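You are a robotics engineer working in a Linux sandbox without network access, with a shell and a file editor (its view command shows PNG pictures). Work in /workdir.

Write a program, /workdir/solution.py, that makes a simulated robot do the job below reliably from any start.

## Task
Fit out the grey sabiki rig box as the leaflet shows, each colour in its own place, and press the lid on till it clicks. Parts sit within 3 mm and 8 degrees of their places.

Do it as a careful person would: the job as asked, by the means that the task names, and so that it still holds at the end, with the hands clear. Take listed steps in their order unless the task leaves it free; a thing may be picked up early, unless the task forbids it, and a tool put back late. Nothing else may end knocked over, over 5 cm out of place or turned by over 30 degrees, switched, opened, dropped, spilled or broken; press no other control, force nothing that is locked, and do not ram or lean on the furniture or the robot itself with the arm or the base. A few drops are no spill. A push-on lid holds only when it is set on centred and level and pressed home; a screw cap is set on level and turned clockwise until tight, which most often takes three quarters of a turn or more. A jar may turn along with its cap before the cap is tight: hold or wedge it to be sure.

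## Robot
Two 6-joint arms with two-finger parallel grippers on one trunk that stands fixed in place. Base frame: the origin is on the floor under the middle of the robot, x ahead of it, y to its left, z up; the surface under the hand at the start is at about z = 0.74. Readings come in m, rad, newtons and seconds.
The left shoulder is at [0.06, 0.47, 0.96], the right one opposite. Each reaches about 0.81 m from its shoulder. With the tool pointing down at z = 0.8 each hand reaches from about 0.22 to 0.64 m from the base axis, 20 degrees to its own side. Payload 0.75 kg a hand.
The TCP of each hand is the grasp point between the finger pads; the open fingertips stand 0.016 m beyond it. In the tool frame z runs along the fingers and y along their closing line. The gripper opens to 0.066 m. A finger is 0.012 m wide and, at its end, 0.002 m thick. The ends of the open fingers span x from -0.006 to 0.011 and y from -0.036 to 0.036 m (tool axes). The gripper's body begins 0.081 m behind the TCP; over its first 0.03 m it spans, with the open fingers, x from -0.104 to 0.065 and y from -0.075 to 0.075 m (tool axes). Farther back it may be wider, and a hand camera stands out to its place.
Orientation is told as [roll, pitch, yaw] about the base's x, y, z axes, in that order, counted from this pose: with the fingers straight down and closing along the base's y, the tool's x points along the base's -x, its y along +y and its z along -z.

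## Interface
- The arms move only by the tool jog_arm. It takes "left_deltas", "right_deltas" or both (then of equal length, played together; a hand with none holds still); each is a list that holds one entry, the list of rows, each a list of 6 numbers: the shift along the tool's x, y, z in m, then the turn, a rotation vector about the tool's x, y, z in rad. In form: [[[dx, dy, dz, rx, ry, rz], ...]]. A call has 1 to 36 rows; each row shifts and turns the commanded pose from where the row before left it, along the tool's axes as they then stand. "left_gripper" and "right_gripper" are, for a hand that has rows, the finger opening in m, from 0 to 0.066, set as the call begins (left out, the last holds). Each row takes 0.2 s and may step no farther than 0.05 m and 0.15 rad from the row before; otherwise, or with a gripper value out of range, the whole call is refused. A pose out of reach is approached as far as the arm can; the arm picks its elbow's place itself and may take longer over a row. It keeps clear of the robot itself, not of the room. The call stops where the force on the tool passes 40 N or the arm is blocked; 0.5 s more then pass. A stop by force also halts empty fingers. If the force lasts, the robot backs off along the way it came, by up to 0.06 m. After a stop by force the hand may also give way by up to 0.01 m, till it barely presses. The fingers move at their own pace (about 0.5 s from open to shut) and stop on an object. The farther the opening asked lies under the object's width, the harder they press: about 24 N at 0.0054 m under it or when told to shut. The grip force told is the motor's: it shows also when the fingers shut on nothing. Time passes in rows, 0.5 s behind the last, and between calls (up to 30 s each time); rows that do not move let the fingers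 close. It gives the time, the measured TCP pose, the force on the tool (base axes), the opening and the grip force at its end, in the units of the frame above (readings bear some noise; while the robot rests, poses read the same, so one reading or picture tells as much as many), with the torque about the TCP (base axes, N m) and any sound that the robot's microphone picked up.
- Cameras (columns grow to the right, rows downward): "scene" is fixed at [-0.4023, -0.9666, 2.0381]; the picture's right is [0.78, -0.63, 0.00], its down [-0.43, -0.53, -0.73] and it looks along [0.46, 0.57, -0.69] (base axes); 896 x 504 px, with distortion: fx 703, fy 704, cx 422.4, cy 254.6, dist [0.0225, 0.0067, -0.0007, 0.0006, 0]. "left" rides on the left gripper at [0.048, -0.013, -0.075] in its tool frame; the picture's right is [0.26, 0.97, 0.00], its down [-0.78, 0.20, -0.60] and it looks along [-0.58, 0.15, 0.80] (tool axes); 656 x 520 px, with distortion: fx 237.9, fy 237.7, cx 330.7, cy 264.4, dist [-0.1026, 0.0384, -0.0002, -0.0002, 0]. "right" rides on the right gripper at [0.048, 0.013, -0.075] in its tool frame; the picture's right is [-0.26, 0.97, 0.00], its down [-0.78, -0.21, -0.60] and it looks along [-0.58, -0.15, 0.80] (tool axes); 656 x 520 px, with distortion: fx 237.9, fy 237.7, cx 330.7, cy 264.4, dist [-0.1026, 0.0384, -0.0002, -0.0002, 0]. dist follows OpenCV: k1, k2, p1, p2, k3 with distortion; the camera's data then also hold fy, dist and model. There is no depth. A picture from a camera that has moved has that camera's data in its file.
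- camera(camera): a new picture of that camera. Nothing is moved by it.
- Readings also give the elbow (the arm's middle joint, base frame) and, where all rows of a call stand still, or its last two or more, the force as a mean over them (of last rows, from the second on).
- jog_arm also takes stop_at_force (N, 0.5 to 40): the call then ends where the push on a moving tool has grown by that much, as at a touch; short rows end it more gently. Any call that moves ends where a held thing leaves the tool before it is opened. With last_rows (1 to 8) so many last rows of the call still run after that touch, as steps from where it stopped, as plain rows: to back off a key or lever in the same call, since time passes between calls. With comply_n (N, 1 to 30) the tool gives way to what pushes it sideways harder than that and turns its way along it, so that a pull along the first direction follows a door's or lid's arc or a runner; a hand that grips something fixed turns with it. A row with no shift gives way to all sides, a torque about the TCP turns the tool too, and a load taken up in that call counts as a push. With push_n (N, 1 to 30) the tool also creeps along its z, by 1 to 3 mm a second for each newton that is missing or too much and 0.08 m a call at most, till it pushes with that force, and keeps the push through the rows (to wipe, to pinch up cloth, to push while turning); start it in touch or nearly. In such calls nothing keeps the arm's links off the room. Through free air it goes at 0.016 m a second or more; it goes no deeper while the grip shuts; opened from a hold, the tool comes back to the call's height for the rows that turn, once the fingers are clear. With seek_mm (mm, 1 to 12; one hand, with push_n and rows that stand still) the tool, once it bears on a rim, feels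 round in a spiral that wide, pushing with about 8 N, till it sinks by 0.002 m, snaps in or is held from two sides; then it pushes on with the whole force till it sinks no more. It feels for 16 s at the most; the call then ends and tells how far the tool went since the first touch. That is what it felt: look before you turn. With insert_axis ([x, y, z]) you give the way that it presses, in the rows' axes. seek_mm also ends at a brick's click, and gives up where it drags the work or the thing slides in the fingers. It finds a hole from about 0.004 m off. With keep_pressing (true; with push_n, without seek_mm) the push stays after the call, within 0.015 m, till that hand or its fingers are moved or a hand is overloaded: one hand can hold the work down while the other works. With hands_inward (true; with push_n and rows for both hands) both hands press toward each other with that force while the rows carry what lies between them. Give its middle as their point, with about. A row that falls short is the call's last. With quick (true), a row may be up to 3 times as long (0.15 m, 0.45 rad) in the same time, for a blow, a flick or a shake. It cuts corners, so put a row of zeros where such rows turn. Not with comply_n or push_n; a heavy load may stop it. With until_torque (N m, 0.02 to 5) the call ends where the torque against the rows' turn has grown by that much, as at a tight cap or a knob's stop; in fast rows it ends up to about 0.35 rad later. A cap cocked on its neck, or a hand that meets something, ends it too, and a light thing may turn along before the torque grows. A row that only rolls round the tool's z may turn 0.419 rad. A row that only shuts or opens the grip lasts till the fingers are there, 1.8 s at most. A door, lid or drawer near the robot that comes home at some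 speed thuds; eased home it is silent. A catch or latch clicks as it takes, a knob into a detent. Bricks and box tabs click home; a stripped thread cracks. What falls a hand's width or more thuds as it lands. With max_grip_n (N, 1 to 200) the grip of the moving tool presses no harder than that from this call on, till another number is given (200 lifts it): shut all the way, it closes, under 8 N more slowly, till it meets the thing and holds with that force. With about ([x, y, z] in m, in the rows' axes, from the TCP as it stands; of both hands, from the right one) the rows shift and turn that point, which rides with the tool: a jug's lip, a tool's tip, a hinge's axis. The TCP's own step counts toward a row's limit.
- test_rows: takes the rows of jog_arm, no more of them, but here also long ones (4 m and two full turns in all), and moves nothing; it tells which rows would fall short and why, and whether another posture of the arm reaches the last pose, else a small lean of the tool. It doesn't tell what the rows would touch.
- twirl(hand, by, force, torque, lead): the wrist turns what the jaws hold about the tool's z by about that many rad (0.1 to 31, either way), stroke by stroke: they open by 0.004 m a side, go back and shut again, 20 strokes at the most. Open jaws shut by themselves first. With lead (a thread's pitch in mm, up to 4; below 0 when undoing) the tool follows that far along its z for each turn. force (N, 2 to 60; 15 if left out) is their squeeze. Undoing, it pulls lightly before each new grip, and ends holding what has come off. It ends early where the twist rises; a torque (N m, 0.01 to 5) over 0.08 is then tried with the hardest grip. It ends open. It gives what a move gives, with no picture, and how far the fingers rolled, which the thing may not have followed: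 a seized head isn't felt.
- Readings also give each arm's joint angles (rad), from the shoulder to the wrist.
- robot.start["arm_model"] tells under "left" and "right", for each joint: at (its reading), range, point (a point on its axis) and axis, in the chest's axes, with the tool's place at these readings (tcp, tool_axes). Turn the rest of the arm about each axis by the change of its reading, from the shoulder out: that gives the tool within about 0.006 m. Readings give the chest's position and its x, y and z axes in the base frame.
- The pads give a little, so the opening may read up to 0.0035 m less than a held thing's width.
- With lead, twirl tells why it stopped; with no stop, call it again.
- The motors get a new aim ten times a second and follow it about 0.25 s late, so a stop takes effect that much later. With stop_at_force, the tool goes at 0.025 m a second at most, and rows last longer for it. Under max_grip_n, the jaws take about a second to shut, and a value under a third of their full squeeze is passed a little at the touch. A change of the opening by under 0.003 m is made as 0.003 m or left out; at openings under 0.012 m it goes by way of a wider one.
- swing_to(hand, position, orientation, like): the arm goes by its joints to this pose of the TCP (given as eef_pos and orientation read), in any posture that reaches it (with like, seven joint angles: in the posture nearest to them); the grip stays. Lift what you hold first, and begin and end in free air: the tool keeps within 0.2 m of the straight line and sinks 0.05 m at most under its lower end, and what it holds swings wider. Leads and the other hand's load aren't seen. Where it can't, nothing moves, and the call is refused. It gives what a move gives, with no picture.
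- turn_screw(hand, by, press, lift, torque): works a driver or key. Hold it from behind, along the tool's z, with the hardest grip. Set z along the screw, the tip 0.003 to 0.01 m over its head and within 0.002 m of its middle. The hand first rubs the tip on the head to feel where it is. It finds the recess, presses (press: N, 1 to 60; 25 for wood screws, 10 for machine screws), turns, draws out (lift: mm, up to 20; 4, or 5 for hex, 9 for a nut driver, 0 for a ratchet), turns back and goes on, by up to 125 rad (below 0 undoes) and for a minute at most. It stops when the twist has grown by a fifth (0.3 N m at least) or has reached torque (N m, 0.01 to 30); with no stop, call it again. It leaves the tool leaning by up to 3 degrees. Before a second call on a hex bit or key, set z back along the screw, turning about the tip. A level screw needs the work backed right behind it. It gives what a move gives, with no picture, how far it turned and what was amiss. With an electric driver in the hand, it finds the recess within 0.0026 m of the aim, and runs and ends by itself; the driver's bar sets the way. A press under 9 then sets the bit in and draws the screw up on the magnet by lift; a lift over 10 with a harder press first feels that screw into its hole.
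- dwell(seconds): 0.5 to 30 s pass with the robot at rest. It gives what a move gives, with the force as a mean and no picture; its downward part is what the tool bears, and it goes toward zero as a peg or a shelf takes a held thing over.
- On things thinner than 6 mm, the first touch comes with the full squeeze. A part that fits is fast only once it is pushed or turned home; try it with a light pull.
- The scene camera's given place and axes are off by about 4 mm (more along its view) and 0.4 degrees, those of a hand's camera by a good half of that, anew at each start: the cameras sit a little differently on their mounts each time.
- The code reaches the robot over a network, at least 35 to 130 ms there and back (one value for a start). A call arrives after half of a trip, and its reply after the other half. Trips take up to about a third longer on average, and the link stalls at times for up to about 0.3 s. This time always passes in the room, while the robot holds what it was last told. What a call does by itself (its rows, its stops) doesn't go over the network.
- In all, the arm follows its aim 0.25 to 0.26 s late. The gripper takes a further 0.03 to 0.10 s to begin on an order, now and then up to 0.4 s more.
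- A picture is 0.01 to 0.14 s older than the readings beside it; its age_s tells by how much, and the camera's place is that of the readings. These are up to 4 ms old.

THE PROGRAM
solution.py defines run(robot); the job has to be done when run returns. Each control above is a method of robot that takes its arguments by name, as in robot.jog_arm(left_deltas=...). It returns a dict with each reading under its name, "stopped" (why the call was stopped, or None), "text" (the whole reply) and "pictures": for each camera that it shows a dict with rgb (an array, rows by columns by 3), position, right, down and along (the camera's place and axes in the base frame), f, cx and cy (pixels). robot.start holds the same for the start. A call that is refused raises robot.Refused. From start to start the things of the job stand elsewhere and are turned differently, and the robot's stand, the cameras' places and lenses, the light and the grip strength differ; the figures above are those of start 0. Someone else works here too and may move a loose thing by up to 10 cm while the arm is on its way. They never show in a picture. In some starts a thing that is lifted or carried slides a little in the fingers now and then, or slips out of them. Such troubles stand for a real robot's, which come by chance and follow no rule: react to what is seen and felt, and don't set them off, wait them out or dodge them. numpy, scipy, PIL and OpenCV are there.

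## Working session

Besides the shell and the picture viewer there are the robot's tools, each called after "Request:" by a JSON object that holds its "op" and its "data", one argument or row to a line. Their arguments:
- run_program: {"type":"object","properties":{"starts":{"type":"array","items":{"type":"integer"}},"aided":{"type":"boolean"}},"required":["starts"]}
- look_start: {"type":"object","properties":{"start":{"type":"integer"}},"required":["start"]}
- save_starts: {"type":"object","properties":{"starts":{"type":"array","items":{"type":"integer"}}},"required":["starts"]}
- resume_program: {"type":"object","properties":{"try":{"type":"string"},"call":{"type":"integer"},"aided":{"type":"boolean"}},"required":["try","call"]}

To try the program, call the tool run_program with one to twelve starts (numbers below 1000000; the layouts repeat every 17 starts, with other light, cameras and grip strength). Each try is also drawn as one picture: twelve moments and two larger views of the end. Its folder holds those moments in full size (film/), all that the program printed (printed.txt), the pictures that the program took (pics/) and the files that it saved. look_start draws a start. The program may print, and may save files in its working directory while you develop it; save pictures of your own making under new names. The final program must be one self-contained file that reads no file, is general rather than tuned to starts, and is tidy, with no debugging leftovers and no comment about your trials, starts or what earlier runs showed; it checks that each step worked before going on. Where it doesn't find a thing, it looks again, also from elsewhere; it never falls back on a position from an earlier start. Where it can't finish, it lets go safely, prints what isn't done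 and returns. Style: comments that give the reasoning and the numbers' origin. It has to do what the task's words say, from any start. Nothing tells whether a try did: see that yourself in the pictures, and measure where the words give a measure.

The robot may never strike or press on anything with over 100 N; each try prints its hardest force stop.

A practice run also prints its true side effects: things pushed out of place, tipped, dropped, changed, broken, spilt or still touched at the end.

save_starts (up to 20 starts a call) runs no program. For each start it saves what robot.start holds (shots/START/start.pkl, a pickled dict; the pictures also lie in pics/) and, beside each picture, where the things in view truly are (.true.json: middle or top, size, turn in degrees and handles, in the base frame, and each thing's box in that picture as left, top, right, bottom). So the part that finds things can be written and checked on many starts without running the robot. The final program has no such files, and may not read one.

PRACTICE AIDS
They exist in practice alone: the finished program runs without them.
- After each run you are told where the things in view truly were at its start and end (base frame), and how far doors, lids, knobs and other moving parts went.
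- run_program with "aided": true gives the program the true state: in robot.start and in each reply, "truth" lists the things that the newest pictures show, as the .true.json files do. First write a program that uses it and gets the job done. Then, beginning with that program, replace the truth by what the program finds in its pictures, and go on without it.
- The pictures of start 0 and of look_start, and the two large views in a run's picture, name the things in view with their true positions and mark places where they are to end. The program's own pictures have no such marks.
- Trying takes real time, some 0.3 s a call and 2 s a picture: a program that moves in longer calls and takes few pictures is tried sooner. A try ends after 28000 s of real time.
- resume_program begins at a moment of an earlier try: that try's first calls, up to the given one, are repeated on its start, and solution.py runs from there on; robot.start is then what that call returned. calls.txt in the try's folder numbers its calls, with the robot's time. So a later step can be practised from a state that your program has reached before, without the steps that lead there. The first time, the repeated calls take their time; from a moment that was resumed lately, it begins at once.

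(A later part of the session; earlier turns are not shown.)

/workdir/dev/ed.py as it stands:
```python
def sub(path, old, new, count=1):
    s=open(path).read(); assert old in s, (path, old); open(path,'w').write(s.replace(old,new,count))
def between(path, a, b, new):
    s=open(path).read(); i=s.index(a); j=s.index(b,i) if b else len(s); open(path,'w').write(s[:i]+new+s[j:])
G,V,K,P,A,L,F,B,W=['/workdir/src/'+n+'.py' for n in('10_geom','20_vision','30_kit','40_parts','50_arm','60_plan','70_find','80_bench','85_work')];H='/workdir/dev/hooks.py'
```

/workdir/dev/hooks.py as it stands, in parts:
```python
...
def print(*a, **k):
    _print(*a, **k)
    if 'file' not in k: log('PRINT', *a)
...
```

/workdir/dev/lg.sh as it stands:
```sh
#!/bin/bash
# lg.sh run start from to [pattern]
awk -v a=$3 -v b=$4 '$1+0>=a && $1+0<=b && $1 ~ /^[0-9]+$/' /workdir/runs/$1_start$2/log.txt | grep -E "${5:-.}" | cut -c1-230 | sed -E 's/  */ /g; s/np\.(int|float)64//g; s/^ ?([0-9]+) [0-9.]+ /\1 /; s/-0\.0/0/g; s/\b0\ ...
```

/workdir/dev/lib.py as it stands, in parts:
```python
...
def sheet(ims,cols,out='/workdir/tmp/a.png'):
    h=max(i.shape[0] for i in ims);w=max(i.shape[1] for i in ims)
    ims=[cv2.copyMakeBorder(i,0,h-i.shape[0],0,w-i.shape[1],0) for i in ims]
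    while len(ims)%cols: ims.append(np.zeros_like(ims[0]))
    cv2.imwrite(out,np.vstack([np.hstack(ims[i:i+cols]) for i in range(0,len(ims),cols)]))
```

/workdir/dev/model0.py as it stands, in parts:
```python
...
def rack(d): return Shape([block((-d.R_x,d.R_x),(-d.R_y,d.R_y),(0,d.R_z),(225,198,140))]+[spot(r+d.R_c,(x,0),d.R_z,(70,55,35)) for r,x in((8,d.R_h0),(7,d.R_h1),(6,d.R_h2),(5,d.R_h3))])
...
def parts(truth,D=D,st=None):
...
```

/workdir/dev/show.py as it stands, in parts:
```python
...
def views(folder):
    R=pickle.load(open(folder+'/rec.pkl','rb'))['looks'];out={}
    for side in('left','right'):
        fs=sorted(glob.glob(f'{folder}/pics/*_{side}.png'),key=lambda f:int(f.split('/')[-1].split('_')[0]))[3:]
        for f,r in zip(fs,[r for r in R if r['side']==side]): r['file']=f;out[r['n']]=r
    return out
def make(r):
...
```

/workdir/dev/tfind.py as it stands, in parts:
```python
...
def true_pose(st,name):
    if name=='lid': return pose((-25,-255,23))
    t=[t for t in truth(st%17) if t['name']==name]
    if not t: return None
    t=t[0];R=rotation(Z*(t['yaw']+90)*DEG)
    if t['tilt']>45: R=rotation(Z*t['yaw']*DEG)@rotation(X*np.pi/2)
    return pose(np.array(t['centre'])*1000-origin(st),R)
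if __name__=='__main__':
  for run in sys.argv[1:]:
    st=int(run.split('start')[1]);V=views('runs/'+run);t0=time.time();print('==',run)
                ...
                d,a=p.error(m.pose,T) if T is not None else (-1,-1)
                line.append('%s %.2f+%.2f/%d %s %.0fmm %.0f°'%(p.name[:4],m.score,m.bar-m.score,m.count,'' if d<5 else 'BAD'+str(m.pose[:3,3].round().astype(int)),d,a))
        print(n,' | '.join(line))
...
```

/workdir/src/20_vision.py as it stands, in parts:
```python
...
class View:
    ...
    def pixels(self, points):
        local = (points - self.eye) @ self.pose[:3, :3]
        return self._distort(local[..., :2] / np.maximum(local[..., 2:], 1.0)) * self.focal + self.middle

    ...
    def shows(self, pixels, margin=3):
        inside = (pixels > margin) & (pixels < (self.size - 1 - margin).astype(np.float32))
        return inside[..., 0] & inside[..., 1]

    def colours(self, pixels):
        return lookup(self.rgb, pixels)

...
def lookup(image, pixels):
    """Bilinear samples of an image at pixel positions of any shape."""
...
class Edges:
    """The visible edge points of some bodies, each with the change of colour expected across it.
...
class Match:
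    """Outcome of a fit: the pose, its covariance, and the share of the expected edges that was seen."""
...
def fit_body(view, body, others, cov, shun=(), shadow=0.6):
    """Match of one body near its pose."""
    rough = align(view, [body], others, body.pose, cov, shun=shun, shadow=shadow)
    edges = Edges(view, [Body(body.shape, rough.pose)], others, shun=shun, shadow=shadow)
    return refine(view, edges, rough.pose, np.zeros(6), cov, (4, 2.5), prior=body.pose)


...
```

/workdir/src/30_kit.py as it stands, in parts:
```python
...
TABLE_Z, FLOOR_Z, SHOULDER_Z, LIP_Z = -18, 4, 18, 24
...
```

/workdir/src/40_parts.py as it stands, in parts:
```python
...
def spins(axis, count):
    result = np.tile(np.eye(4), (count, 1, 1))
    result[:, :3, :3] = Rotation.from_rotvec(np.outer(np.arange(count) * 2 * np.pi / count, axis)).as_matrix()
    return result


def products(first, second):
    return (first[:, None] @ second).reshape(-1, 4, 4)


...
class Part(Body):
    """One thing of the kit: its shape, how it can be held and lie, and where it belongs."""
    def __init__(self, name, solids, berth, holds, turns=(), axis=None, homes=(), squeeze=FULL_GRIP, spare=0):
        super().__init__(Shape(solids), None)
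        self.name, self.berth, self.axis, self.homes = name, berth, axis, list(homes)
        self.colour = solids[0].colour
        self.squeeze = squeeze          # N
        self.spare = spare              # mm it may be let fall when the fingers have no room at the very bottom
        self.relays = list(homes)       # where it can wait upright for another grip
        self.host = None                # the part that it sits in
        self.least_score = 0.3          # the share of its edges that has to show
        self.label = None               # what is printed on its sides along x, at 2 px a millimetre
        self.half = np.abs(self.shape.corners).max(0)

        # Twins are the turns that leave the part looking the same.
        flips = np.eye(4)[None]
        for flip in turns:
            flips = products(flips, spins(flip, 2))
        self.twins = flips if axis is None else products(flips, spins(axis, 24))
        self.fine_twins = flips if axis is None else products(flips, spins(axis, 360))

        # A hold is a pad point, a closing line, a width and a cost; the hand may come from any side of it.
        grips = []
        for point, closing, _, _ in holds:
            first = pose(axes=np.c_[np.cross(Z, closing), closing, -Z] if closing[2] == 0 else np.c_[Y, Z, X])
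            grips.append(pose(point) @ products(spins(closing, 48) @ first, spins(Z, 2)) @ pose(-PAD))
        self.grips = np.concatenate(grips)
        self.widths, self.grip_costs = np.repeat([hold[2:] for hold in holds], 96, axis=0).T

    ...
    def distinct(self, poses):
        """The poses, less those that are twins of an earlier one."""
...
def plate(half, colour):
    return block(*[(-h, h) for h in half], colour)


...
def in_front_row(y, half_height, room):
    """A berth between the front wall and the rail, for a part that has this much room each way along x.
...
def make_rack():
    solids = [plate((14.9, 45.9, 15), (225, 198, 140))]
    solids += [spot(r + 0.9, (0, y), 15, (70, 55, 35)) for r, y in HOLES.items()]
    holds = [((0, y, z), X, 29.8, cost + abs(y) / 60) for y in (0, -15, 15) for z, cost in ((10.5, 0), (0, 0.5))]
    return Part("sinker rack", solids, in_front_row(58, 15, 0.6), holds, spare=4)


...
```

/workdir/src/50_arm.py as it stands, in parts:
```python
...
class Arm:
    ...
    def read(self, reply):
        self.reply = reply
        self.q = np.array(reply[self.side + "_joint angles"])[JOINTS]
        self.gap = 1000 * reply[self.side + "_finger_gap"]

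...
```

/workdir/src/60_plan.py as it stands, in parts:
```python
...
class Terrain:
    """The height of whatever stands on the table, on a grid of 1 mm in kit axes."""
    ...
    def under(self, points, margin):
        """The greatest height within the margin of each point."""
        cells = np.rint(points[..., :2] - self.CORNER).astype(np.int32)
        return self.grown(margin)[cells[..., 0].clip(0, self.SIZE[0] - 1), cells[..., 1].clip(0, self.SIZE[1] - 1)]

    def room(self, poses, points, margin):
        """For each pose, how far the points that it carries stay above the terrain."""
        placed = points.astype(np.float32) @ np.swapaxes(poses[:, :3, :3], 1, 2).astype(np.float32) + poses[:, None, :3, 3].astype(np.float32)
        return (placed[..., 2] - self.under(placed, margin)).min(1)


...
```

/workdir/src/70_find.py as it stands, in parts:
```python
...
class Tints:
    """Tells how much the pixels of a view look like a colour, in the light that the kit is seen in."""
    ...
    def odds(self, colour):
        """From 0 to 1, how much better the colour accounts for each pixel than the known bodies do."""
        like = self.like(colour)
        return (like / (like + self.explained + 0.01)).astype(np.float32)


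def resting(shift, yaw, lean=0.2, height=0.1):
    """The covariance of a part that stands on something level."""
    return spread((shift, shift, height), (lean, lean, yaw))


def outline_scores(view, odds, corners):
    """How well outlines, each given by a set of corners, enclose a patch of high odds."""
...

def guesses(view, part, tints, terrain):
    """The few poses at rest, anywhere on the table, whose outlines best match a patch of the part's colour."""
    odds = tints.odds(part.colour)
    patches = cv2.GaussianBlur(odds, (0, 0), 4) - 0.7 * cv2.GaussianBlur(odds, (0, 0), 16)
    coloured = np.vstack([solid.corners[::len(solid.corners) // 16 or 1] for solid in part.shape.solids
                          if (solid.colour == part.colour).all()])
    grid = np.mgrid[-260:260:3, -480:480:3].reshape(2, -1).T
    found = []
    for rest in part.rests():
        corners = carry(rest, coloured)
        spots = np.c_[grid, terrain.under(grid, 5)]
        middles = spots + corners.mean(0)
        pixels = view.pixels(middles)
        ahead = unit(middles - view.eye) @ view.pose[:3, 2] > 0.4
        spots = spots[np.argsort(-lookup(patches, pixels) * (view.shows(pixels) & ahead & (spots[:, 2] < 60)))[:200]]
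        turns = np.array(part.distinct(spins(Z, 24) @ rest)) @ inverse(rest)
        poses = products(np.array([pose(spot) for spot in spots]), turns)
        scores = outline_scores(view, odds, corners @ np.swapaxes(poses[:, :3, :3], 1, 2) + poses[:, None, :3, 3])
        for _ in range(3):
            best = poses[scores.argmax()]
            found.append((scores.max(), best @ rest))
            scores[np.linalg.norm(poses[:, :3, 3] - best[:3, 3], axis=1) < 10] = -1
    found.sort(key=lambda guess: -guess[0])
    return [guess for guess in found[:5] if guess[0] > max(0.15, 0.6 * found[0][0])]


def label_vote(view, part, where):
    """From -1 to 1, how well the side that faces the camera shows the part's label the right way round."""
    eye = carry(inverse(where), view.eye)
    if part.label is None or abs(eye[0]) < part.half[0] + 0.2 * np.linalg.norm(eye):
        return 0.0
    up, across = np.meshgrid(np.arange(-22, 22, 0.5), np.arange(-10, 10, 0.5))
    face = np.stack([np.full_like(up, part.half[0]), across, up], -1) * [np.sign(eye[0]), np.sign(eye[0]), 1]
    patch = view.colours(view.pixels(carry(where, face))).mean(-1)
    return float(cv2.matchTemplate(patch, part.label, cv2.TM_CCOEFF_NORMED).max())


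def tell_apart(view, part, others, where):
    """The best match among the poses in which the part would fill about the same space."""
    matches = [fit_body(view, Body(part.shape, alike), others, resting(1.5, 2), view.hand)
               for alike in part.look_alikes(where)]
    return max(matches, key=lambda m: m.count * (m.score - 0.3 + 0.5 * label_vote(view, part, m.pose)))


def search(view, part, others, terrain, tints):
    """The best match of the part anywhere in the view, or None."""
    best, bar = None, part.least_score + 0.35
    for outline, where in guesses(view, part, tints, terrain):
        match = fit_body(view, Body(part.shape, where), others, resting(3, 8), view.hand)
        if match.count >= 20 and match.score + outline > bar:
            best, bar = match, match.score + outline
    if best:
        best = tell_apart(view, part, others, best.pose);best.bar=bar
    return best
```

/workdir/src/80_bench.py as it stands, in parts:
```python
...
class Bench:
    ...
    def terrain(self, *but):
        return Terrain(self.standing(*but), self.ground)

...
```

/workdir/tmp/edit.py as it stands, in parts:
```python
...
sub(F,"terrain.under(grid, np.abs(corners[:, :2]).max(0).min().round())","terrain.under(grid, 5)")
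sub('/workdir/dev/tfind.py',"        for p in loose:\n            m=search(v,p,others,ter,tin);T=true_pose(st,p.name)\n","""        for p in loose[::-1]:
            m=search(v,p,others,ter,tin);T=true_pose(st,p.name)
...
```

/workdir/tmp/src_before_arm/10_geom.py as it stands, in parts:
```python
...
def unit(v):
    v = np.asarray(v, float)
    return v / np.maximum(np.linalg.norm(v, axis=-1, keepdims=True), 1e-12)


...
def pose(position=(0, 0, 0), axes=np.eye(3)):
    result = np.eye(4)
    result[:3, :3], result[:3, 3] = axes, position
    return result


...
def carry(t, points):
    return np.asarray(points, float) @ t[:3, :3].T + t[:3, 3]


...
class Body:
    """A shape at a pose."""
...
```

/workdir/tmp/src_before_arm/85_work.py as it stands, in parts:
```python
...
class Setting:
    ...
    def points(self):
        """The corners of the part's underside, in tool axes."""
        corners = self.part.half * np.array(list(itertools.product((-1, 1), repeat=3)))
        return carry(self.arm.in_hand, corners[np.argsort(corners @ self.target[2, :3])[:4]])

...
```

```bash
cd /workdir; cat > tmp/t.py <<'E'
exec(open('dev/tfind.py').read().split("if __name__=='__main__':\n  for run")[0])
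ims=[]
for run,n in (('009_start0',25),('009_start14',25),('011_start5',25),('009_start16',25),('009_start2',25),('009_start4',25)):
    st=int(run.split('start')[1])
    v=make(views('runs/'+run)[n]);loose=[p for p in v.parts if not p.homes];T=true_pose(st,'sinker rack')
    for p in loose: p.pose=None
    v.parts[-1].pose=true_pose(st,'lid')
    others=v.fix+[p for p in v.parts if p.pose is not None];tin=Tints(v,others);p=v.parts[0]
    o=tin.odds(p.colour)
    ims+=[v.rgb[:300,150:600,::-1].astype(np.uint8),np.repeat((o[:300,150:600,None]*255).astype(np.uint8),3,2)]
    print(run,T[:3,3],outline_scores(v,o,carry(T,p.shape.solids[0].corners)[None]),[(round(s,2),w[:3,3].round()) for s,w in guesses(v,p,tin,Terrain(others))],fit_body(v,Body(p.shape,T),others,resting(3,8)).score)
    for pt in ((11,20,15),(-11,-20,15),(0,-43,15),(15,0,0),(0,-31.5,15),(0,-9.5,15),(40,0,-15)): print((v.colours(v.pixels(carry(T,[pt])))[0]/tin.gain).round(),end=' ')
    print(tin.gain)
sheet(ims,4)
E
python3 tmp/t.py
```

```text
009_start0 [-157.   71.   15.] [0.] [(np.float32(0.42), array([-155.,   48.,   15.])), (np.float32(0.42), array([-155.,   48.,   15.])), (np.float32(0.42), array([-155.,   48.,   15.])), (np.float32(0.42), array([-155.,   48.,   15.])), (np.float32(0.36), array([-158.,   30.,   15.]))] 0.685833257027545
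[250. 210. 153.] [250. 209. 153.] [248. 206. 152.] [250. 208. 154.] [98. 77. 50.] [90. 69. 45.] [248. 208. 153.] [0.72 0.72 0.74]
009_start14 [-140.   75.   15.] [0.17] [(np.float32(0.6), array([ -53., -195.,   61.])), (np.float32(0.6), array([ -53., -195.,   61.])), (np.float32(0.6), array([ -53., -195.,   61.])), (np.float32(0.6), array([ -53., -195.,   61.])), (np.float32(0.55), array([ -56., -207.,   61.]))] 0.8927874430796494
[260. 208. 145.] [235. 188. 133.] [213. 170. 121.] [236. 186. 130.] [93. 71. 49.] [85. 63. 42.] [110.  60.  53.] [0.76 0.8  0.79]
011_start5 [-140.   75.   15.] [0.51] [(np.float32(0.37), array([-128.,   78.,   15.])), (np.float32(0.37), array([-128.,   78.,   15.])), (np.float32(0.37), array([-128.,   78.,   15.])), (np.float32(0.37), array([-128.,   78.,   15.])), (np.float32(0.35), array([-143.,   57.,   15.]))] 0.8434367917404783
[237. 197. 145.] [207. 174. 126.] [187. 155. 111.] [218. 183. 133.] [72. 58. 41.] [66. 53. 35.] [223. 180. 128.] [0.89 0.91 0.87]
009_start16 [-140.   75.   15.] [0.48] [(np.float32(0.39), array([ 58., -81.,  33.])), (np.float32(0.39), array([ 58., -81.,  33.])), (np.float32(0.39), array([ 58., -81.,  33.])), (np.float32(0.39), array([ 58., -81.,  33.])), (np.float32(0.38), array([ 73., -87.,  15.]))] 0.7012841611458587
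[244. 208. 151.] [231. 195. 142.] [225. 188. 135.] [234. 197. 143.] [68. 56. 39.] [62. 49. 33.] [217. 175. 123.] [0.85 0.85 0.85]
009_start2 [-152.   30.   15.] [0.] [(np.float32(0.39), array([-155.,   30.,   15.])), (np.float32(0.39), array([-155.,   30.,   15.])), (np.float32(0.39), array([-155.,   30.,   15.])), (np.float32(0.39), array([-155.,   30.,   15.])), (np.float32(0.36), array([-149.,   21.,   15.]))] 0.745244826134848
[210. 175. 129.] [211. 176. 131.] [251. 212. 155.] [202. 170. 120.] [97. 75. 53.] [65. 52. 35.] [201. 161. 114.] [0.93 0.95 0.97]
009_start4 [-153.   53.   15.] [0.] [(np.float32(0.43), array([-125.,   54.,   15.])), (np.float32(0.43), array([-125.,   54.,   15.])), (np.float32(0.43), array([-125.,   54.,   15.])), (np.float32(0.43), array([-125.,   54.,   15.])), (np.float32(0.35), array([-149.,   57.,   15.]))] 0.7597769027853908
[236. 200. 146.] [216. 183. 130.] [73. 59. 43.] [105.  87.  61.] [68. 54. 40.] [56. 44. 30.] [133. 107.  76.] [0.73 0.74 0.76]
```

View /workdir/tmp/a.png

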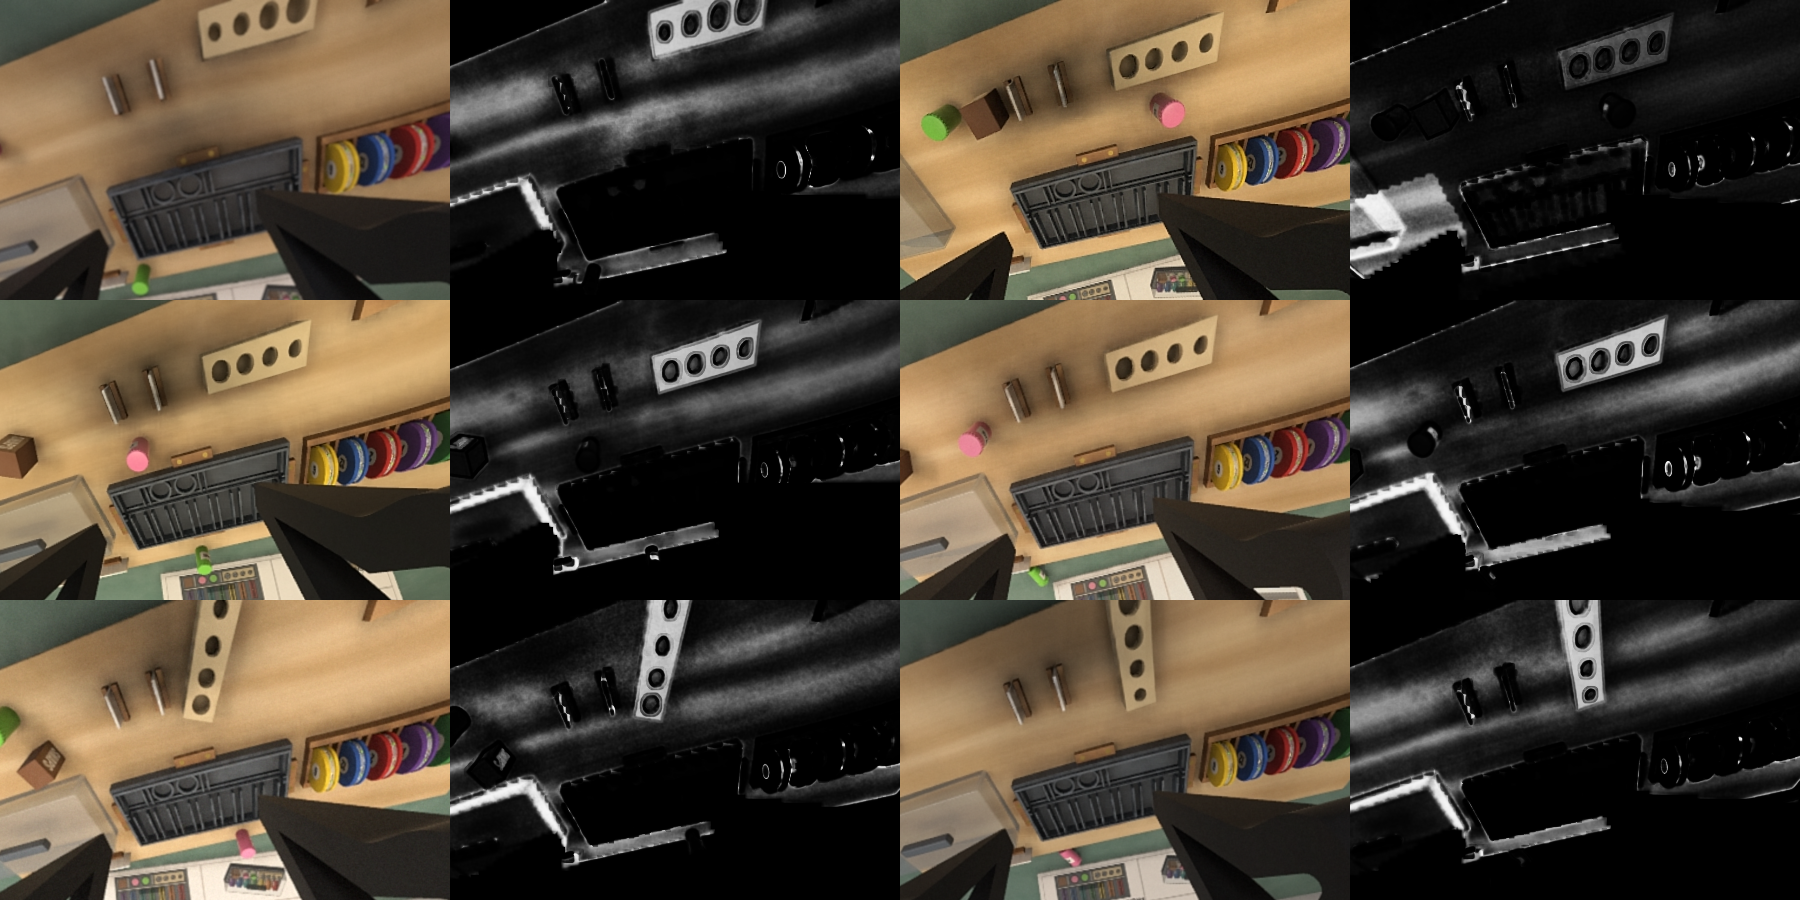

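```bash
cd /workdir; cat > tmp/edit.py <<'E'
exec(open('dev/ed.py').read())
between(F,'def guesses','def label_vote','''def guesses(view, part, rest, odds, patches, terrain):
    """Scores and poses of the part at rest, anywhere on the table, whose patches best match the odds."""
    rest = pose(-carry(rest, patches[0].mean(0)) * [1, 1, 0]) @ rest        # spins are about the first patch
    grid = np.mgrid[-260:260:3, -480:480:3].reshape(2, -1).T
    spots = np.c_[grid, terrain.under(grid, 5)]
    middles = spots + carry(rest, patches[0].mean(0))
    pixels = view.pixels(middles)
    in_view = view.shows(pixels) & (unit(middles - view.eye) @ view.pose[:3, 2] > 0.4) & (spots[:, 2] < 60)
    blobs = cv2.GaussianBlur(odds, (0, 0), 4) - 0.7 * cv2.blur(odds, (45, 45))
    spots = spots[np.argsort(-lookup(blobs, pixels) * in_view)[:200]]
    poses = products(np.array([pose(spot) for spot in spots]), np.array(part.distinct(spins(Z, 24) @ rest)))
    scores = np.mean([outline_scores(view, odds, patch @ np.swapaxes(poses[:, :3, :3], 1, 2) + poses[:, None, :3, 3])
                      for patch in patches], 0)
    scores -= 0.1 * (poses[:, 2, 3] - rest[2, 3] > FLOOR_Z + 1)         # few things come to rest on top of others
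    for _ in range(3):
        best = poses[scores.argmax()]
        yield scores.max(), best
        scores[np.linalg.norm(poses[:, :3, 3] - best[:3, 3], axis=1) < 10] = -1


''')
between(F,'def search',None,'''SURE, LIKELY = 1.05, 0.7        # the sum of the scores for edges and colour, for a part that was searched for


def search(view, part, others, terrain, tints):
    """The part's best match anywhere in the view, scored by its edges and its colour together, or None."""
    rests = []
    for rest in part.rests():
        if not any(np.abs((np.abs(rest[2, :3]) - np.abs(other[2, :3])) @ part.half) < 2 for other in rests):
            rests.append(rest)
    best = Match(None, None, LIKELY - 0.15, 0)
    for colour, patches in part.keys:
        odds = tints.odds(colour)
        for rest in rests:
            for outline, where in guesses(view, part, rest, odds, patches, terrain):
                if outline < 0.15 or best.score > SURE:
                    break
                match = fit_body(view, Body(part.shape, where), others, resting(3, 8), view.hand)
                if match.count >= 20 and match.score + outline > best.score:
                    best, best_outline = match, outline
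                    best.score += outline
    if best.pose is None:
        return None
    best = tell_apart(view, part, others, best.pose)
    best.score += best_outline
    return best if best.score > LIKELY else None
''')
sub(P,'''        self.colour = solids[0].colour
''','''        self.colour = solids[0].colour
        # What to look for it by: each key is a colour and the corners of the patches that have it.
        self.keys = [(self.colour, [np.vstack([solid.corners[::len(solid.corners) // 16 or 1] for solid in solids
                                               if (solid.colour == self.colour).all()])])]
''')
sub(P,'''    return Part("sinker rack", solids, in_front_row(58, 15, 0.6), holds, spare=4)''','''    rack = Part("sinker rack", solids, in_front_row(58, 15, 0.6), holds, spare=4)
    # Its wood is hardly told from the board's, but its holes are.
    rack.keys.insert(0, (solids[1].colour, [hole.corners[24::2] for hole in solids[1:]]))
    return rack''')
sub(P,"plate((14.9, 45.9, 15), (225, 198, 140))","plate((14.9, 45.9, 15), (230, 194, 141))")
sub(P,"15, (70, 55, 35))","15, (80, 63, 43))")
sub('/workdir/dev/tfind.py',"%s %.2f+%.2f/%d","%s %.2f/%d");sub('/workdir/dev/tfind.py',"m.bar-m.score,","")
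E
python3 tmp/edit.py; (python3 dev/tfind.py 009_start0 009_start13 009_start14 009_start15 011_start5 > tmp/o1 2>&1 &  python3 dev/tfind.py 009_start16 009_start2 009_start4 009_start6 011_start13 > tmp/o2 2>&1; wait); cat tmp/o1 tmp/o2
```

```text
== 009_start0
17 lid 1.30/451  1mm 1° | pink 1.52/67  0mm 0° | snap 1.08/67  1mm 90° | sink 0.87/87 BAD[  69 -263   15] 403mm 178°
19 lid 0.78/454  1mm 2° | gree 1.40/74  0mm 0° | snap 1.07/77 BAD[ 151 -254    6] 14mm 117°
21 gree 1.56/113  1mm 1° | snap 1.47/102  0mm 90°
23 gree 1.51/90  1mm 0° | snap 1.27/91  1mm 90°
25 lid 1.17/395  1mm 0° | gree 1.47/59  1mm 0° | pink 1.27/86  1mm 0° | sink 0.82/195 BAD[-158   48   15] 23mm 90°
time 23.0
== 009_start13
17 lid 1.13/481  0mm 1° | gree 0.90/75  0mm 0° | snap 1.19/80  1mm 0° | sink 1.10/75 BAD[  69 -208   15] 352mm 90°
19 
21 sink 0.90/162 BAD[  69 -236   15] 374mm 91°
23 
25 lid 1.23/356  1mm 0° | gree 1.49/74  0mm 0° | pink 1.32/69  0mm 0° | snap 1.38/103  0mm 0° | sink 1.28/355  0mm 0°
time 20.7
== 009_start14
17 lid 1.43/437 BAD[-126 -279   23] 103mm 89° | gree 1.14/106  0mm 0° | snap 1.45/129  0mm 1° | sink 1.01/81 BAD[-129 -352   15] 427mm 120°
19 
21 
23 lid 1.03/189 BAD[-24 -40  73] 221mm 90°
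25 lid 0.95/443 BAD[-125 -281   23] 104mm 90° | gree 1.40/77  0mm 0° | pink 1.41/75  0mm 0° | snap 1.27/115  0mm 1° | sink 1.32/365  0mm 0°
time 21.1
== 009_start15
17 lid 0.74/184 BAD[-27 -90  77] 174mm 90° | gree 0.94/81  0mm 0° | pink 0.77/98 BAD[-76  25  11] 18mm 90° | snap 1.21/105  0mm 1° | sink 0.95/85 BAD[  70 -229   15] 369mm 90°
19 
21 
23 lid 1.09/295  1mm 1° | gree 1.34/74  1mm 0° | pink 1.12/71  0mm 0° | snap 1.38/96  0mm 1°
25 snap 1.16/54 BAD[-235  -81   -4] 177mm 90° | sink 1.00/71 BAD[-189 -138   -3] 220mm 147°
time 20.7
== 011_start5
17 lid 1.15/504  0mm 1° | pink 1.39/117  0mm 0° | snap 1.52/116  0mm 0° | sink 0.98/92 BAD[  70 -246   15] 383mm 90°
19 gree 1.58/65 BAD[111  -2   5] 27mm 0°
21 
23 lid 0.72/125 BAD[-24 -60  57] 198mm 90° | gree 1.23/61 BAD[114 -18   5] 23mm 0°
25 lid 1.23/347  1mm 0° | gree 0.77/51  1mm 0° | pink 1.34/71  0mm 0° | snap 1.45/105  0mm 1° | sink 1.09/337 BAD[-140   53   15] 22mm 0°
time 21.1
== 009_start16
17 lid 0.98/501  1mm 1° | pink 1.18/104  0mm 0° | snap 1.16/87  1mm 0° | sink 0.98/77 BAD[  70 -229   15] 369mm 90°
19 gree 1.50/45  0mm 0° | sink 0.70/154 BAD[  74 -238   15] 379mm 90°
21 gree 1.33/70  1mm 0° | sink 0.86/166 BAD[  69 -236   15] 374mm 91°
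23 gree 1.29/65  1mm 3° | sink 0.71/110 BAD[  94 -289   15] 433mm 180°
25 lid 1.16/383  1mm 0° | gree 1.12/36  1mm 4° | pink 1.18/75  0mm 0° | snap 1.41/107  0mm 0° | sink 1.14/356  0mm 0°
time 22.7
== 009_start2
17 lid 1.14/511  0mm 1° | gree 0.84/97  0mm 0° | snap 1.33/122  0mm 1° | sink 0.92/93 BAD[  70 -246   15] 354mm 108°
19 pink 0.97/93 BAD[99 61 11] 17mm 90°
21 sink 0.88/166 BAD[  69 -236   15] 346mm 108°
23 pink 1.26/67 BAD[110  59   5] 26mm 0°
25 lid 1.11/365  1mm 0° | gree 1.51/87  0mm 0° | pink 1.15/35 BAD[115  53   5] 28mm 0° | snap 1.25/99  0mm 0° | sink 1.10/286  0mm 0°
time 20.9
== 009_start4
17 lid 1.28/512  0mm 1° | gree 1.14/50  1mm 0° | snap 1.50/122  0mm 0° | sink 0.82/88 BAD[  69 -233   15] 362mm 118°
19 lid 0.80/448  1mm 2° | gree 1.10/56  0mm 0° | pink 1.42/54  1mm 180°
21 gree 1.12/64  0mm 0° | pink 1.31/85  1mm 180° | sink 0.84/158 BAD[  69 -256   15] 381mm 118°
23 gree 1.24/64  1mm 0° | pink 1.47/63  1mm 180°
25 lid 1.27/346  1mm 0° | pink 1.06/45 BAD[143 -85  -7] 14mm 176° | snap 1.40/132  0mm 0° | sink 0.90/225 BAD[-127   54   15] 26mm 90°
time 20.5
== 009_start6
17 lid 1.01/479  0mm 1° | gree 1.38/45  1mm 0° | pink 1.38/110  0mm 0° | snap 1.25/98  0mm 0° | sink 0.90/86 BAD[  69 -246   15] 369mm 90°
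19 gree 1.51/60  0mm 0°
21 gree 1.36/63  0mm 0° | sink 0.73/149 BAD[  68 -236   15] 360mm 90°
23 gree 1.34/62  0mm 0°
25 lid 1.07/369  1mm 0° | pink 1.13/71  0mm 0° | snap 1.27/108  0mm 1° | sink 0.93/329 BAD[-131   43   15] 23mm 0°
time 20.2
== 011_start13
17 lid 1.09/473  1mm 1° | gree 0.83/74  0mm 0° | snap 1.15/77  1mm 0° | sink 1.04/75 BAD[  70 -206   15] 350mm 90°
19 sink 0.71/154 BAD[  74 -238   15] 379mm 90°
21 sink 0.81/164 BAD[  69 -228   15] 369mm 180°
23 
25 lid 1.25/368  1mm 0° | gree 1.49/72  0mm 0° | pink 1.25/70  0mm 0° | snap 1.38/100  0mm 0° | sink 1.23/333  0mm 0°
time 20.2
```

```bash
cd /workdir; cat > tmp/edit.py <<'E'
exec(open('dev/ed.py').read())
between(F,'def guesses','def label_vote','''def guesses(view, part, rest, odds, patches, terrain):
    """Scores and poses of the part at rest, anywhere on the table, whose patches best match the odds."""
    middle = carry(rest, patches[len(patches) // 2].mean(0))
    rest = pose(-middle * [1, 1, 0]) @ rest         # so that it spins about that patch
    grid = np.mgrid[-260:260:3, -480:480:3].reshape(2, -1).T
    spots = np.c_[grid, terrain.under(grid, 5)]
    pixels = view.pixels(spots + middle * Z)
    in_view = view.shows(pixels) & (unit(spots - view.eye) @ view.pose[:3, 2] > 0.4) & (spots[:, 2] < 60)
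    blobs = cv2.GaussianBlur(odds, (0, 0), 4) - 0.7 * cv2.blur(odds, (45, 45))
    spots = spots[np.argsort(-lookup(blobs, pixels) * in_view)[:200]]
    turns = np.array(part.distinct(spins(Z, 48 if part.shape.radius > 40 else 24) @ rest))
    poses = products(np.array([pose(spot) for spot in spots]), turns)
    poses = poses[terrain.room(poses, part.shape.points[::len(part.shape.points) // 40], 0) > -5]
    if not len(poses):
        return
    scores = np.mean([outline_scores(view, odds, patch @ np.swapaxes(poses[:, :3, :3], 1, 2) + poses[:, None, :3, 3])
                      for patch in patches], 0)
    scores -= 0.2 * (poses[:, 2, 3] - rest[2, 3] > FLOOR_Z + 1)         # few things come to rest on top of others
    least = max(0.15, 0.6 * scores.max())
    for _ in range(3):
        if scores.max() > least:
            best = poses[scores.argmax()]
            yield scores.max(), best
            scores[np.linalg.norm(poses[:, :3, 3] - best[:3, 3], axis=1) < 10] = 0


''')
between(F,'''    best = Match(None, None, LIKELY''',None,'''    bar, best = LIKELY - 0.15, None
    for (colour, patches), rest in itertools.product(part.keys, rests):
        for outline, where in guesses(view, part, rest, tints.odds(colour), patches, terrain):
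            match = fit_body(view, Body(part.shape, where), others, resting(3, 8), view.hand)
            # A few edges peeping out from behind something match too easily.
            showing = match.count / max(len(Edges(view, [Body(part.shape, match.pose)], [])), 20)
            bonus = outline - max(0.7 - showing, 0)
            if match.score + bonus > bar:
                bar, best = match.score + bonus, (match.pose, bonus)
        if bar > SURE:
            break
    if best is None:
        return None
    match = tell_apart(view, part, others, best[0])
    match.score += best[1]
    return match if match.score > LIKELY else None
''')
E
python3 tmp/edit.py; (python3 dev/tfind.py 009_start0 009_start13 009_start14 009_start15 011_start5 > tmp/o1 2>&1 &  python3 dev/tfind.py 009_start16 009_start2 009_start4 009_start6 011_start13 > tmp/o2 2>&1; wait); cat tmp/o1 tmp/o2; dev/lg.sh 009 15 20 26
```

```text
== 009_start0
17 lid 1.30/451  1mm 1° | pink 1.52/67  0mm 0° | snap 1.08/67  1mm 90° | sink 0.87/90 BAD[  69 -243   15] 387mm 178°
19 lid 0.78/454  1mm 2° | gree 1.40/74  0mm 0° | snap 1.07/77 BAD[ 151 -254    6] 14mm 117°
21 gree 1.56/113  1mm 1° | snap 1.47/102  0mm 90° | sink 0.70/207 BAD[  68 -312   15] 445mm 178°
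23 gree 1.51/90  1mm 0° | snap 1.27/91  1mm 90° | sink 0.81/119 BAD[  68 -245   15] 388mm 178°
25 lid 1.17/395  1mm 0° | gree 1.47/59  1mm 0° | pink 1.27/86  1mm 0° | sink 1.09/302  0mm 1°
time 17.4
== 009_start13
17 lid 1.18/481  0mm 1° | gree 0.90/75  0mm 0° | snap 1.19/80  1mm 0° | sink 1.10/73 BAD[  69 -210   15] 353mm 90°
19 
21 sink 0.85/157 BAD[  69 -257   15] 392mm 91°
23 sink 0.78/140 BAD[  69 -246   15] 382mm 90°
25 lid 1.23/356  1mm 0° | gree 1.49/74  0mm 0° | pink 1.32/69  0mm 0° | snap 1.38/103  0mm 0° | sink 1.29/355  0mm 0°
time 13.4
== 009_start14
17 lid 1.43/437 BAD[-126 -279   23] 103mm 89° | gree 1.14/106  0mm 0° | snap 1.45/129  0mm 1°
19 
21 
23 lid 0.93/189 BAD[-24 -40  73] 221mm 90°
25 lid 1.00/443 BAD[-125 -281   23] 104mm 90° | gree 1.40/77  0mm 0° | pink 1.41/75  0mm 0° | snap 1.16/113  0mm 1° | sink 1.34/365  0mm 0°
time 16.1
== 009_start15
17 lid 0.86/492  0mm 1° | gree 0.94/81  0mm 0° | pink 0.77/98 BAD[-76  25  11] 18mm 90° | snap 1.21/105  0mm 1° | sink 0.95/85 BAD[  70 -229   15] 369mm 90°
19 
21 sink 0.71/214 BAD[  68 -313   15] 440mm 90°
23 lid 1.09/296  1mm 1° | gree 1.34/74  1mm 0° | pink 1.12/71  0mm 0° | snap 1.38/96  0mm 1° | sink 1.08/354  0mm 0°
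25 snap 0.95/54 BAD[-240  -77   -5] 183mm 119°
time 18.1
== 011_start5
17 lid 1.20/503  0mm 1° | pink 1.39/117  0mm 0° | snap 1.52/116  0mm 0° | sink 0.98/92 BAD[  70 -246   15] 383mm 90°
19 gree 1.65/85  1mm 0°
21 
23 gree 1.22/88  0mm 0°
25 lid 1.23/347  1mm 0° | gree 0.77/51  1mm 0° | pink 1.34/71  0mm 0° | snap 1.45/105  0mm 1° | sink 1.09/337 BAD[-140   53   15] 22mm 0°
time 15.6
== 009_start16
17 lid 1.05/489  1mm 1° | pink 1.18/104  0mm 0° | snap 1.16/87  1mm 0° | sink 0.98/77 BAD[  70 -229   15] 369mm 90°
19 gree 1.48/45  0mm 0°
21 gree 1.30/70  1mm 0° | sink 0.82/166 BAD[  69 -236   15] 374mm 91°
23 gree 1.29/65  1mm 3° | sink 0.78/114 BAD[  68 -245   15] 382mm 179°
25 lid 1.16/382  1mm 0° | gree 1.12/36  1mm 4° | pink 1.18/75  0mm 0° | snap 1.39/107  0mm 0° | sink 1.13/356  0mm 0°
time 15.6
== 009_start2
17 lid 1.15/506  0mm 1° | gree 0.84/97  0mm 0° | snap 1.33/122  0mm 1° | sink 0.92/93 BAD[  70 -246   15] 354mm 108°
19 pink 0.97/93 BAD[99 61 11] 17mm 90°
21 sink 0.88/166 BAD[  69 -236   15] 346mm 108°
23 pink 1.46/100  1mm 0° | sink 0.78/112 BAD[  68 -245   15] 352mm 134°
25 lid 1.12/366  1mm 0° | gree 1.51/87  0mm 0° | pink 1.25/53  0mm 0° | snap 1.25/99  0mm 0° | sink 1.15/286  0mm 0°
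time 13.3
== 009_start4
17 lid 1.28/512  0mm 1° | gree 1.14/50  1mm 0° | snap 1.50/122  0mm 0° | sink 0.82/88 BAD[  69 -233   15] 362mm 118°
19 lid 0.80/448  1mm 2° | gree 1.10/56  0mm 0° | pink 1.42/54  1mm 180°
21 gree 1.12/64  0mm 0° | pink 1.31/85  1mm 180° | sink 0.84/158 BAD[  69 -256   15] 381mm 118°
23 gree 1.24/64  1mm 0° | pink 1.47/63  1mm 180° | sink 0.79/123 BAD[  68 -245   15] 372mm 122°
25 lid 1.27/346  1mm 0° | pink 1.21/35  1mm 179° | snap 1.40/132  0mm 0° | sink 1.10/265  0mm 0°
time 15.2
== 009_start6
17 lid 1.03/473  0mm 1° | gree 1.38/45  1mm 0° | pink 1.38/110  0mm 0° | snap 1.25/98  0mm 0° | sink 0.90/86 BAD[  69 -246   15] 369mm 90°
19 gree 1.51/60  0mm 0°
21 gree 1.36/63  0mm 0° | sink 0.73/150 BAD[  69 -236   15] 360mm 90°
23 gree 1.34/62  0mm 0° | sink 0.79/115 BAD[  68 -244   15] 367mm 177°
25 lid 1.10/369  1mm 0° | pink 1.13/71  0mm 0° | snap 1.27/108  0mm 1° | sink 1.16/334  0mm 0°
time 15.2
== 011_start13
17 lid 1.13/473  1mm 1° | gree 0.83/74  0mm 0° | snap 1.15/77  1mm 0° | sink 1.03/76 BAD[  70 -206   15] 351mm 90°
19 sink 0.71/154 BAD[  74 -238   15] 379mm 90°
21 
23 sink 0.78/140 BAD[  69 -246   15] 383mm 90°
25 lid 1.25/368  1mm 0° | gree 1.49/72  0mm 0° | pink 1.25/70  0mm 0° | snap 1.38/100  0mm 0° | sink 1.23/333  0mm 0°
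time 16.2
20 travel r [20. -232. 199.] z [0.64 0. -0.77] q [0.71 0.46 1.43 -0.66 0.79 1.02] off (-1.6 1.5 -0.1 | 0 0.4 -0.2) gap 65.7
21 look r score 0.71 news (0.6 -0.4 0.9 | 0.2 0 -0.5)
22 travel r [-194. -12. 214.] z [0.5 0. -0.87] q [1.26 0.75 0.82 -0.55 1.41 1.26] off (-0.5 -0.3 -1.4 | 0 -0.2 0.1) gap 65.7
23 look r score 0.63 news (0.2 -0.6 0.2 | -0.2 -0.3 0)
23 pick long divider ('right', (11), (3.0)) cost 2.73
24 travel r [80. -314. 78.] z [0. 0.61 -0.79] q [0.18 0.94 0.96 0.63 1.21 -1.66] off (0.5 -3.2 -4.1 | -0.5 -0.1 0) gap 16.6
25 look r score 0.81 news (1.9 -1.9 -0.1 | -0.1 0.2 0.3)
25 see long divider True 0.56/218 0.73/163 moved (0.1 0.9 -0.8 | 0.4 -0.3 0) at [80.1 -249.1 15.2]
26 shift r at [79.6 -312.4 54.4] off (-0.4 0.5 0.7 | -1.0 0.3 0) lag [-2 1 10 -6 -2 -2] F [1.2, 0, 1.1] 
```

```bash
cd /workdir; cat > tmp/t.py <<'E'
exec(open('dev/tfind.py').read().split("if __name__=='__main__':\n  for run")[0])
ims=[]
for run,n in (('011_start5',25),('009_start13',17),('009_start2',25)):
    st=int(run.split('start')[1])
    v=make(views('runs/'+run)[n]);loose=[p for p in v.parts if not p.homes];T=true_pose(st,'sinker rack')
    for p in loose: p.pose=None
    v.parts[-1].pose=true_pose(st,'lid')
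    others=v.fix+[p for p in v.parts if p.pose is not None];tin=Tints(v,others);p=v.parts[0]
    o=tin.odds(p.keys[0][0])
    ims+=[v.rgb[:380,150:600,::-1].astype(np.uint8),np.repeat((o[:380,150:600,None]*255).astype(np.uint8),3,2)]
    print(run,T[:3,3],[outline_scores(v,o,carry(T,c)[None]) for c in p.keys[0][1]],[(round(s,2),w[:3,3].round(),fit_body(v,Body(p.shape,w),others,resting(3,8)).score) for s,w in guesses(v,p,p.rests()[0],o,p.keys[0][1],Terrain(others))],fit_body(v,Body(p.shape,T),others,resting(3,8)).score)
sheet(ims,4)
E
python3 tmp/t.py
```

```text
011_start5 [-140.   75.   15.] [array([0.64], dtype=float32), array([0.51], dtype=float32), array([0.4], dtype=float32), array([0.22], dtype=float32)] [(np.float32(0.55), array([-140.,   54.,   15.]), np.float64(0.5335256884110341)), (np.float32(0.47), array([-140.,   78.,   15.]), np.float64(0.6146701931139167)), (np.float32(0.38), array([-141.,   33.,   15.]), np.float64(0.46459429931070584))] 0.8450490884346031
009_start13 [-140.   75.   15.] [array([0.], dtype=float32), array([0.], dtype=float32), array([0.], dtype=float32), array([0.], dtype=float32)] [(np.float32(0.18), array([  66., -228.,   15.]), np.float64(0.36250727473593053)), (np.float32(0.18), array([  66., -270.,   15.]), np.float64(0.37880434996640827)), (np.float32(0.18), array([  63., -246.,   15.]), np.float64(0.37780171793104916))] 0.0
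009_start2 [-152.   30.   15.] [array([0.25], dtype=float32), array([0.55], dtype=float32), array([0.62], dtype=float32), array([0.], dtype=float32)] [(np.float32(0.44), array([-131.,   22.,   15.]), np.float64(0.46210970585656896)), (np.float32(0.41), array([-164.,   -0.,   15.]), np.float64(0.15467830611714237)), (np.float32(0.41), array([-155.,   32.,   15.]), np.float64(0.510563347676449))] 0.7463537827650865
```

View /workdir/tmp/a.png

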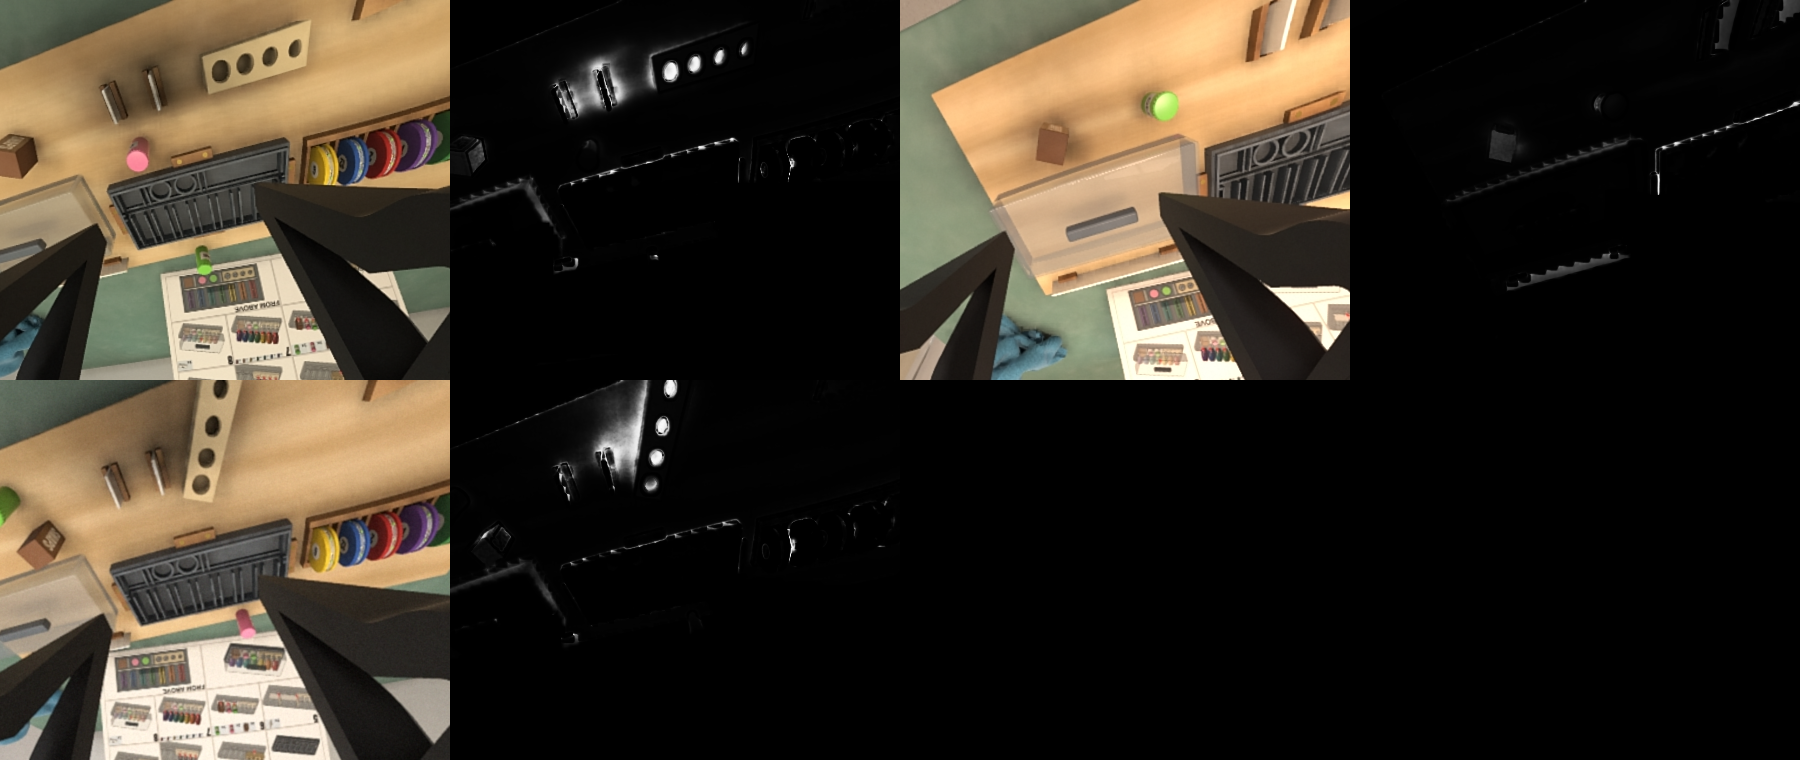

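```bash
cd /workdir; cat > tmp/edit.py <<'E'
exec(open('dev/ed.py').read())
between(F,'''    bar, best = LIKELY - 0.15, None''',None,'''    best = Match(None, None, LIKELY, 0)
    for (colour, patches), rest in itertools.product(part.keys, rests):
        for outline, where in guesses(view, part, rest, tints.odds(colour), patches, terrain):
            match = fit_body(view, Body(part.shape, where), others, resting(3, 8), view.hand)
            if match.score > part.least_score - 0.15 and match.score + outline > best.score - 0.3:
                match = tell_apart(view, part, others, match.pose)
                if match.score > part.least_score and match.count >= 20 and match.score + outline > best.score:
                    best = Match(match.pose, match.cov, match.score + outline, match.count)
        if best.score > SURE:
            break
    return best if best.count else None
''')
sub(P,"    # Its wood is hardly","    rack.least_score = 0.5\n    # Its wood is hardly")
E
python3 tmp/edit.py; (python3 dev/tfind.py 009_start0 009_start13 009_start14 009_start15 011_start5 > tmp/o1 2>&1 &  python3 dev/tfind.py 009_start16 009_start2 009_start4 009_start6 011_start13 > tmp/o2 2>&1; wait); cat tmp/o1 tmp/o2 | grep -E "BAD|==|time|sink"
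```

```text
== 009_start0
19 lid 0.78/454  1mm 2° | gree 1.40/74  0mm 0° | snap 1.07/77 BAD[ 151 -254    6] 14mm 117°
25 lid 1.17/395  1mm 0° | gree 1.47/59  1mm 0° | pink 1.27/86  1mm 0° | sink 1.09/302  0mm 1°
time 16.8
== 009_start13
17 lid 1.18/481  0mm 1° | gree 0.90/75  0mm 0° | snap 1.19/80  1mm 0° | sink 1.10/73 BAD[  69 -210   15] 353mm 90°
25 lid 1.23/356  1mm 0° | gree 1.49/74  0mm 0° | pink 1.32/69  0mm 0° | snap 1.38/103  0mm 0° | sink 1.29/355  0mm 0°
time 14.1
== 009_start14
17 lid 1.43/437 BAD[-126 -279   23] 103mm 89° | gree 1.14/106  0mm 0° | snap 1.45/129  0mm 1°
23 lid 0.93/189 BAD[-24 -40  73] 221mm 90°
25 lid 1.00/443 BAD[-125 -281   23] 104mm 90° | gree 1.40/77  0mm 0° | pink 1.41/75  0mm 0° | snap 1.27/115  0mm 1° | sink 1.34/365  0mm 0°
time 15.6
== 009_start15
17 lid 0.86/492  0mm 1° | gree 0.94/81  0mm 0° | pink 0.77/98 BAD[-76  25  11] 18mm 90° | snap 1.21/105  0mm 1°
23 lid 1.09/296  1mm 1° | gree 1.34/74  1mm 0° | pink 1.12/71  0mm 0° | snap 1.38/96  0mm 1° | sink 1.08/354  0mm 0°
25 snap 1.18/54 BAD[-240  -77   -5] 183mm 119°
time 13.0
== 011_start5
25 lid 1.23/347  1mm 0° | gree 0.77/51  1mm 0° | pink 1.34/71  0mm 0° | snap 1.45/105  0mm 1° | sink 1.31/352  0mm 0°
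time 13.6
== 009_start16
25 lid 1.16/382  1mm 0° | gree 1.12/36  1mm 4° | pink 1.19/73  0mm 0° | snap 1.41/107  0mm 0° | sink 1.13/356  0mm 0°
time 16.0
== 009_start2
19 pink 0.97/93 BAD[99 61 11] 17mm 90°
25 lid 1.12/366  1mm 0° | gree 1.51/87  0mm 0° | pink 1.25/53  0mm 0° | snap 1.25/99  0mm 0° | sink 1.15/286  0mm 0°
time 12.3
== 009_start4
25 lid 1.27/346  1mm 0° | pink 1.21/35  1mm 179° | snap 1.40/132  0mm 0° | sink 1.10/265  0mm 0°
time 13.2
== 009_start6
25 lid 1.10/369  1mm 0° | pink 1.13/71  0mm 0° | snap 1.27/108  0mm 1° | sink 1.16/334  0mm 0°
time 11.4
== 011_start13
17 lid 1.13/473  1mm 1° | gree 0.83/74  0mm 0° | snap 1.15/77  1mm 0° | sink 1.03/76 BAD[  70 -206   15] 351mm 90°
25 lid 1.25/368  1mm 0° | gree 1.49/72  0mm 0° | pink 1.25/70  0mm 0° | snap 1.38/100  0mm 0° | sink 1.23/333  0mm 0°
time 11.7
```

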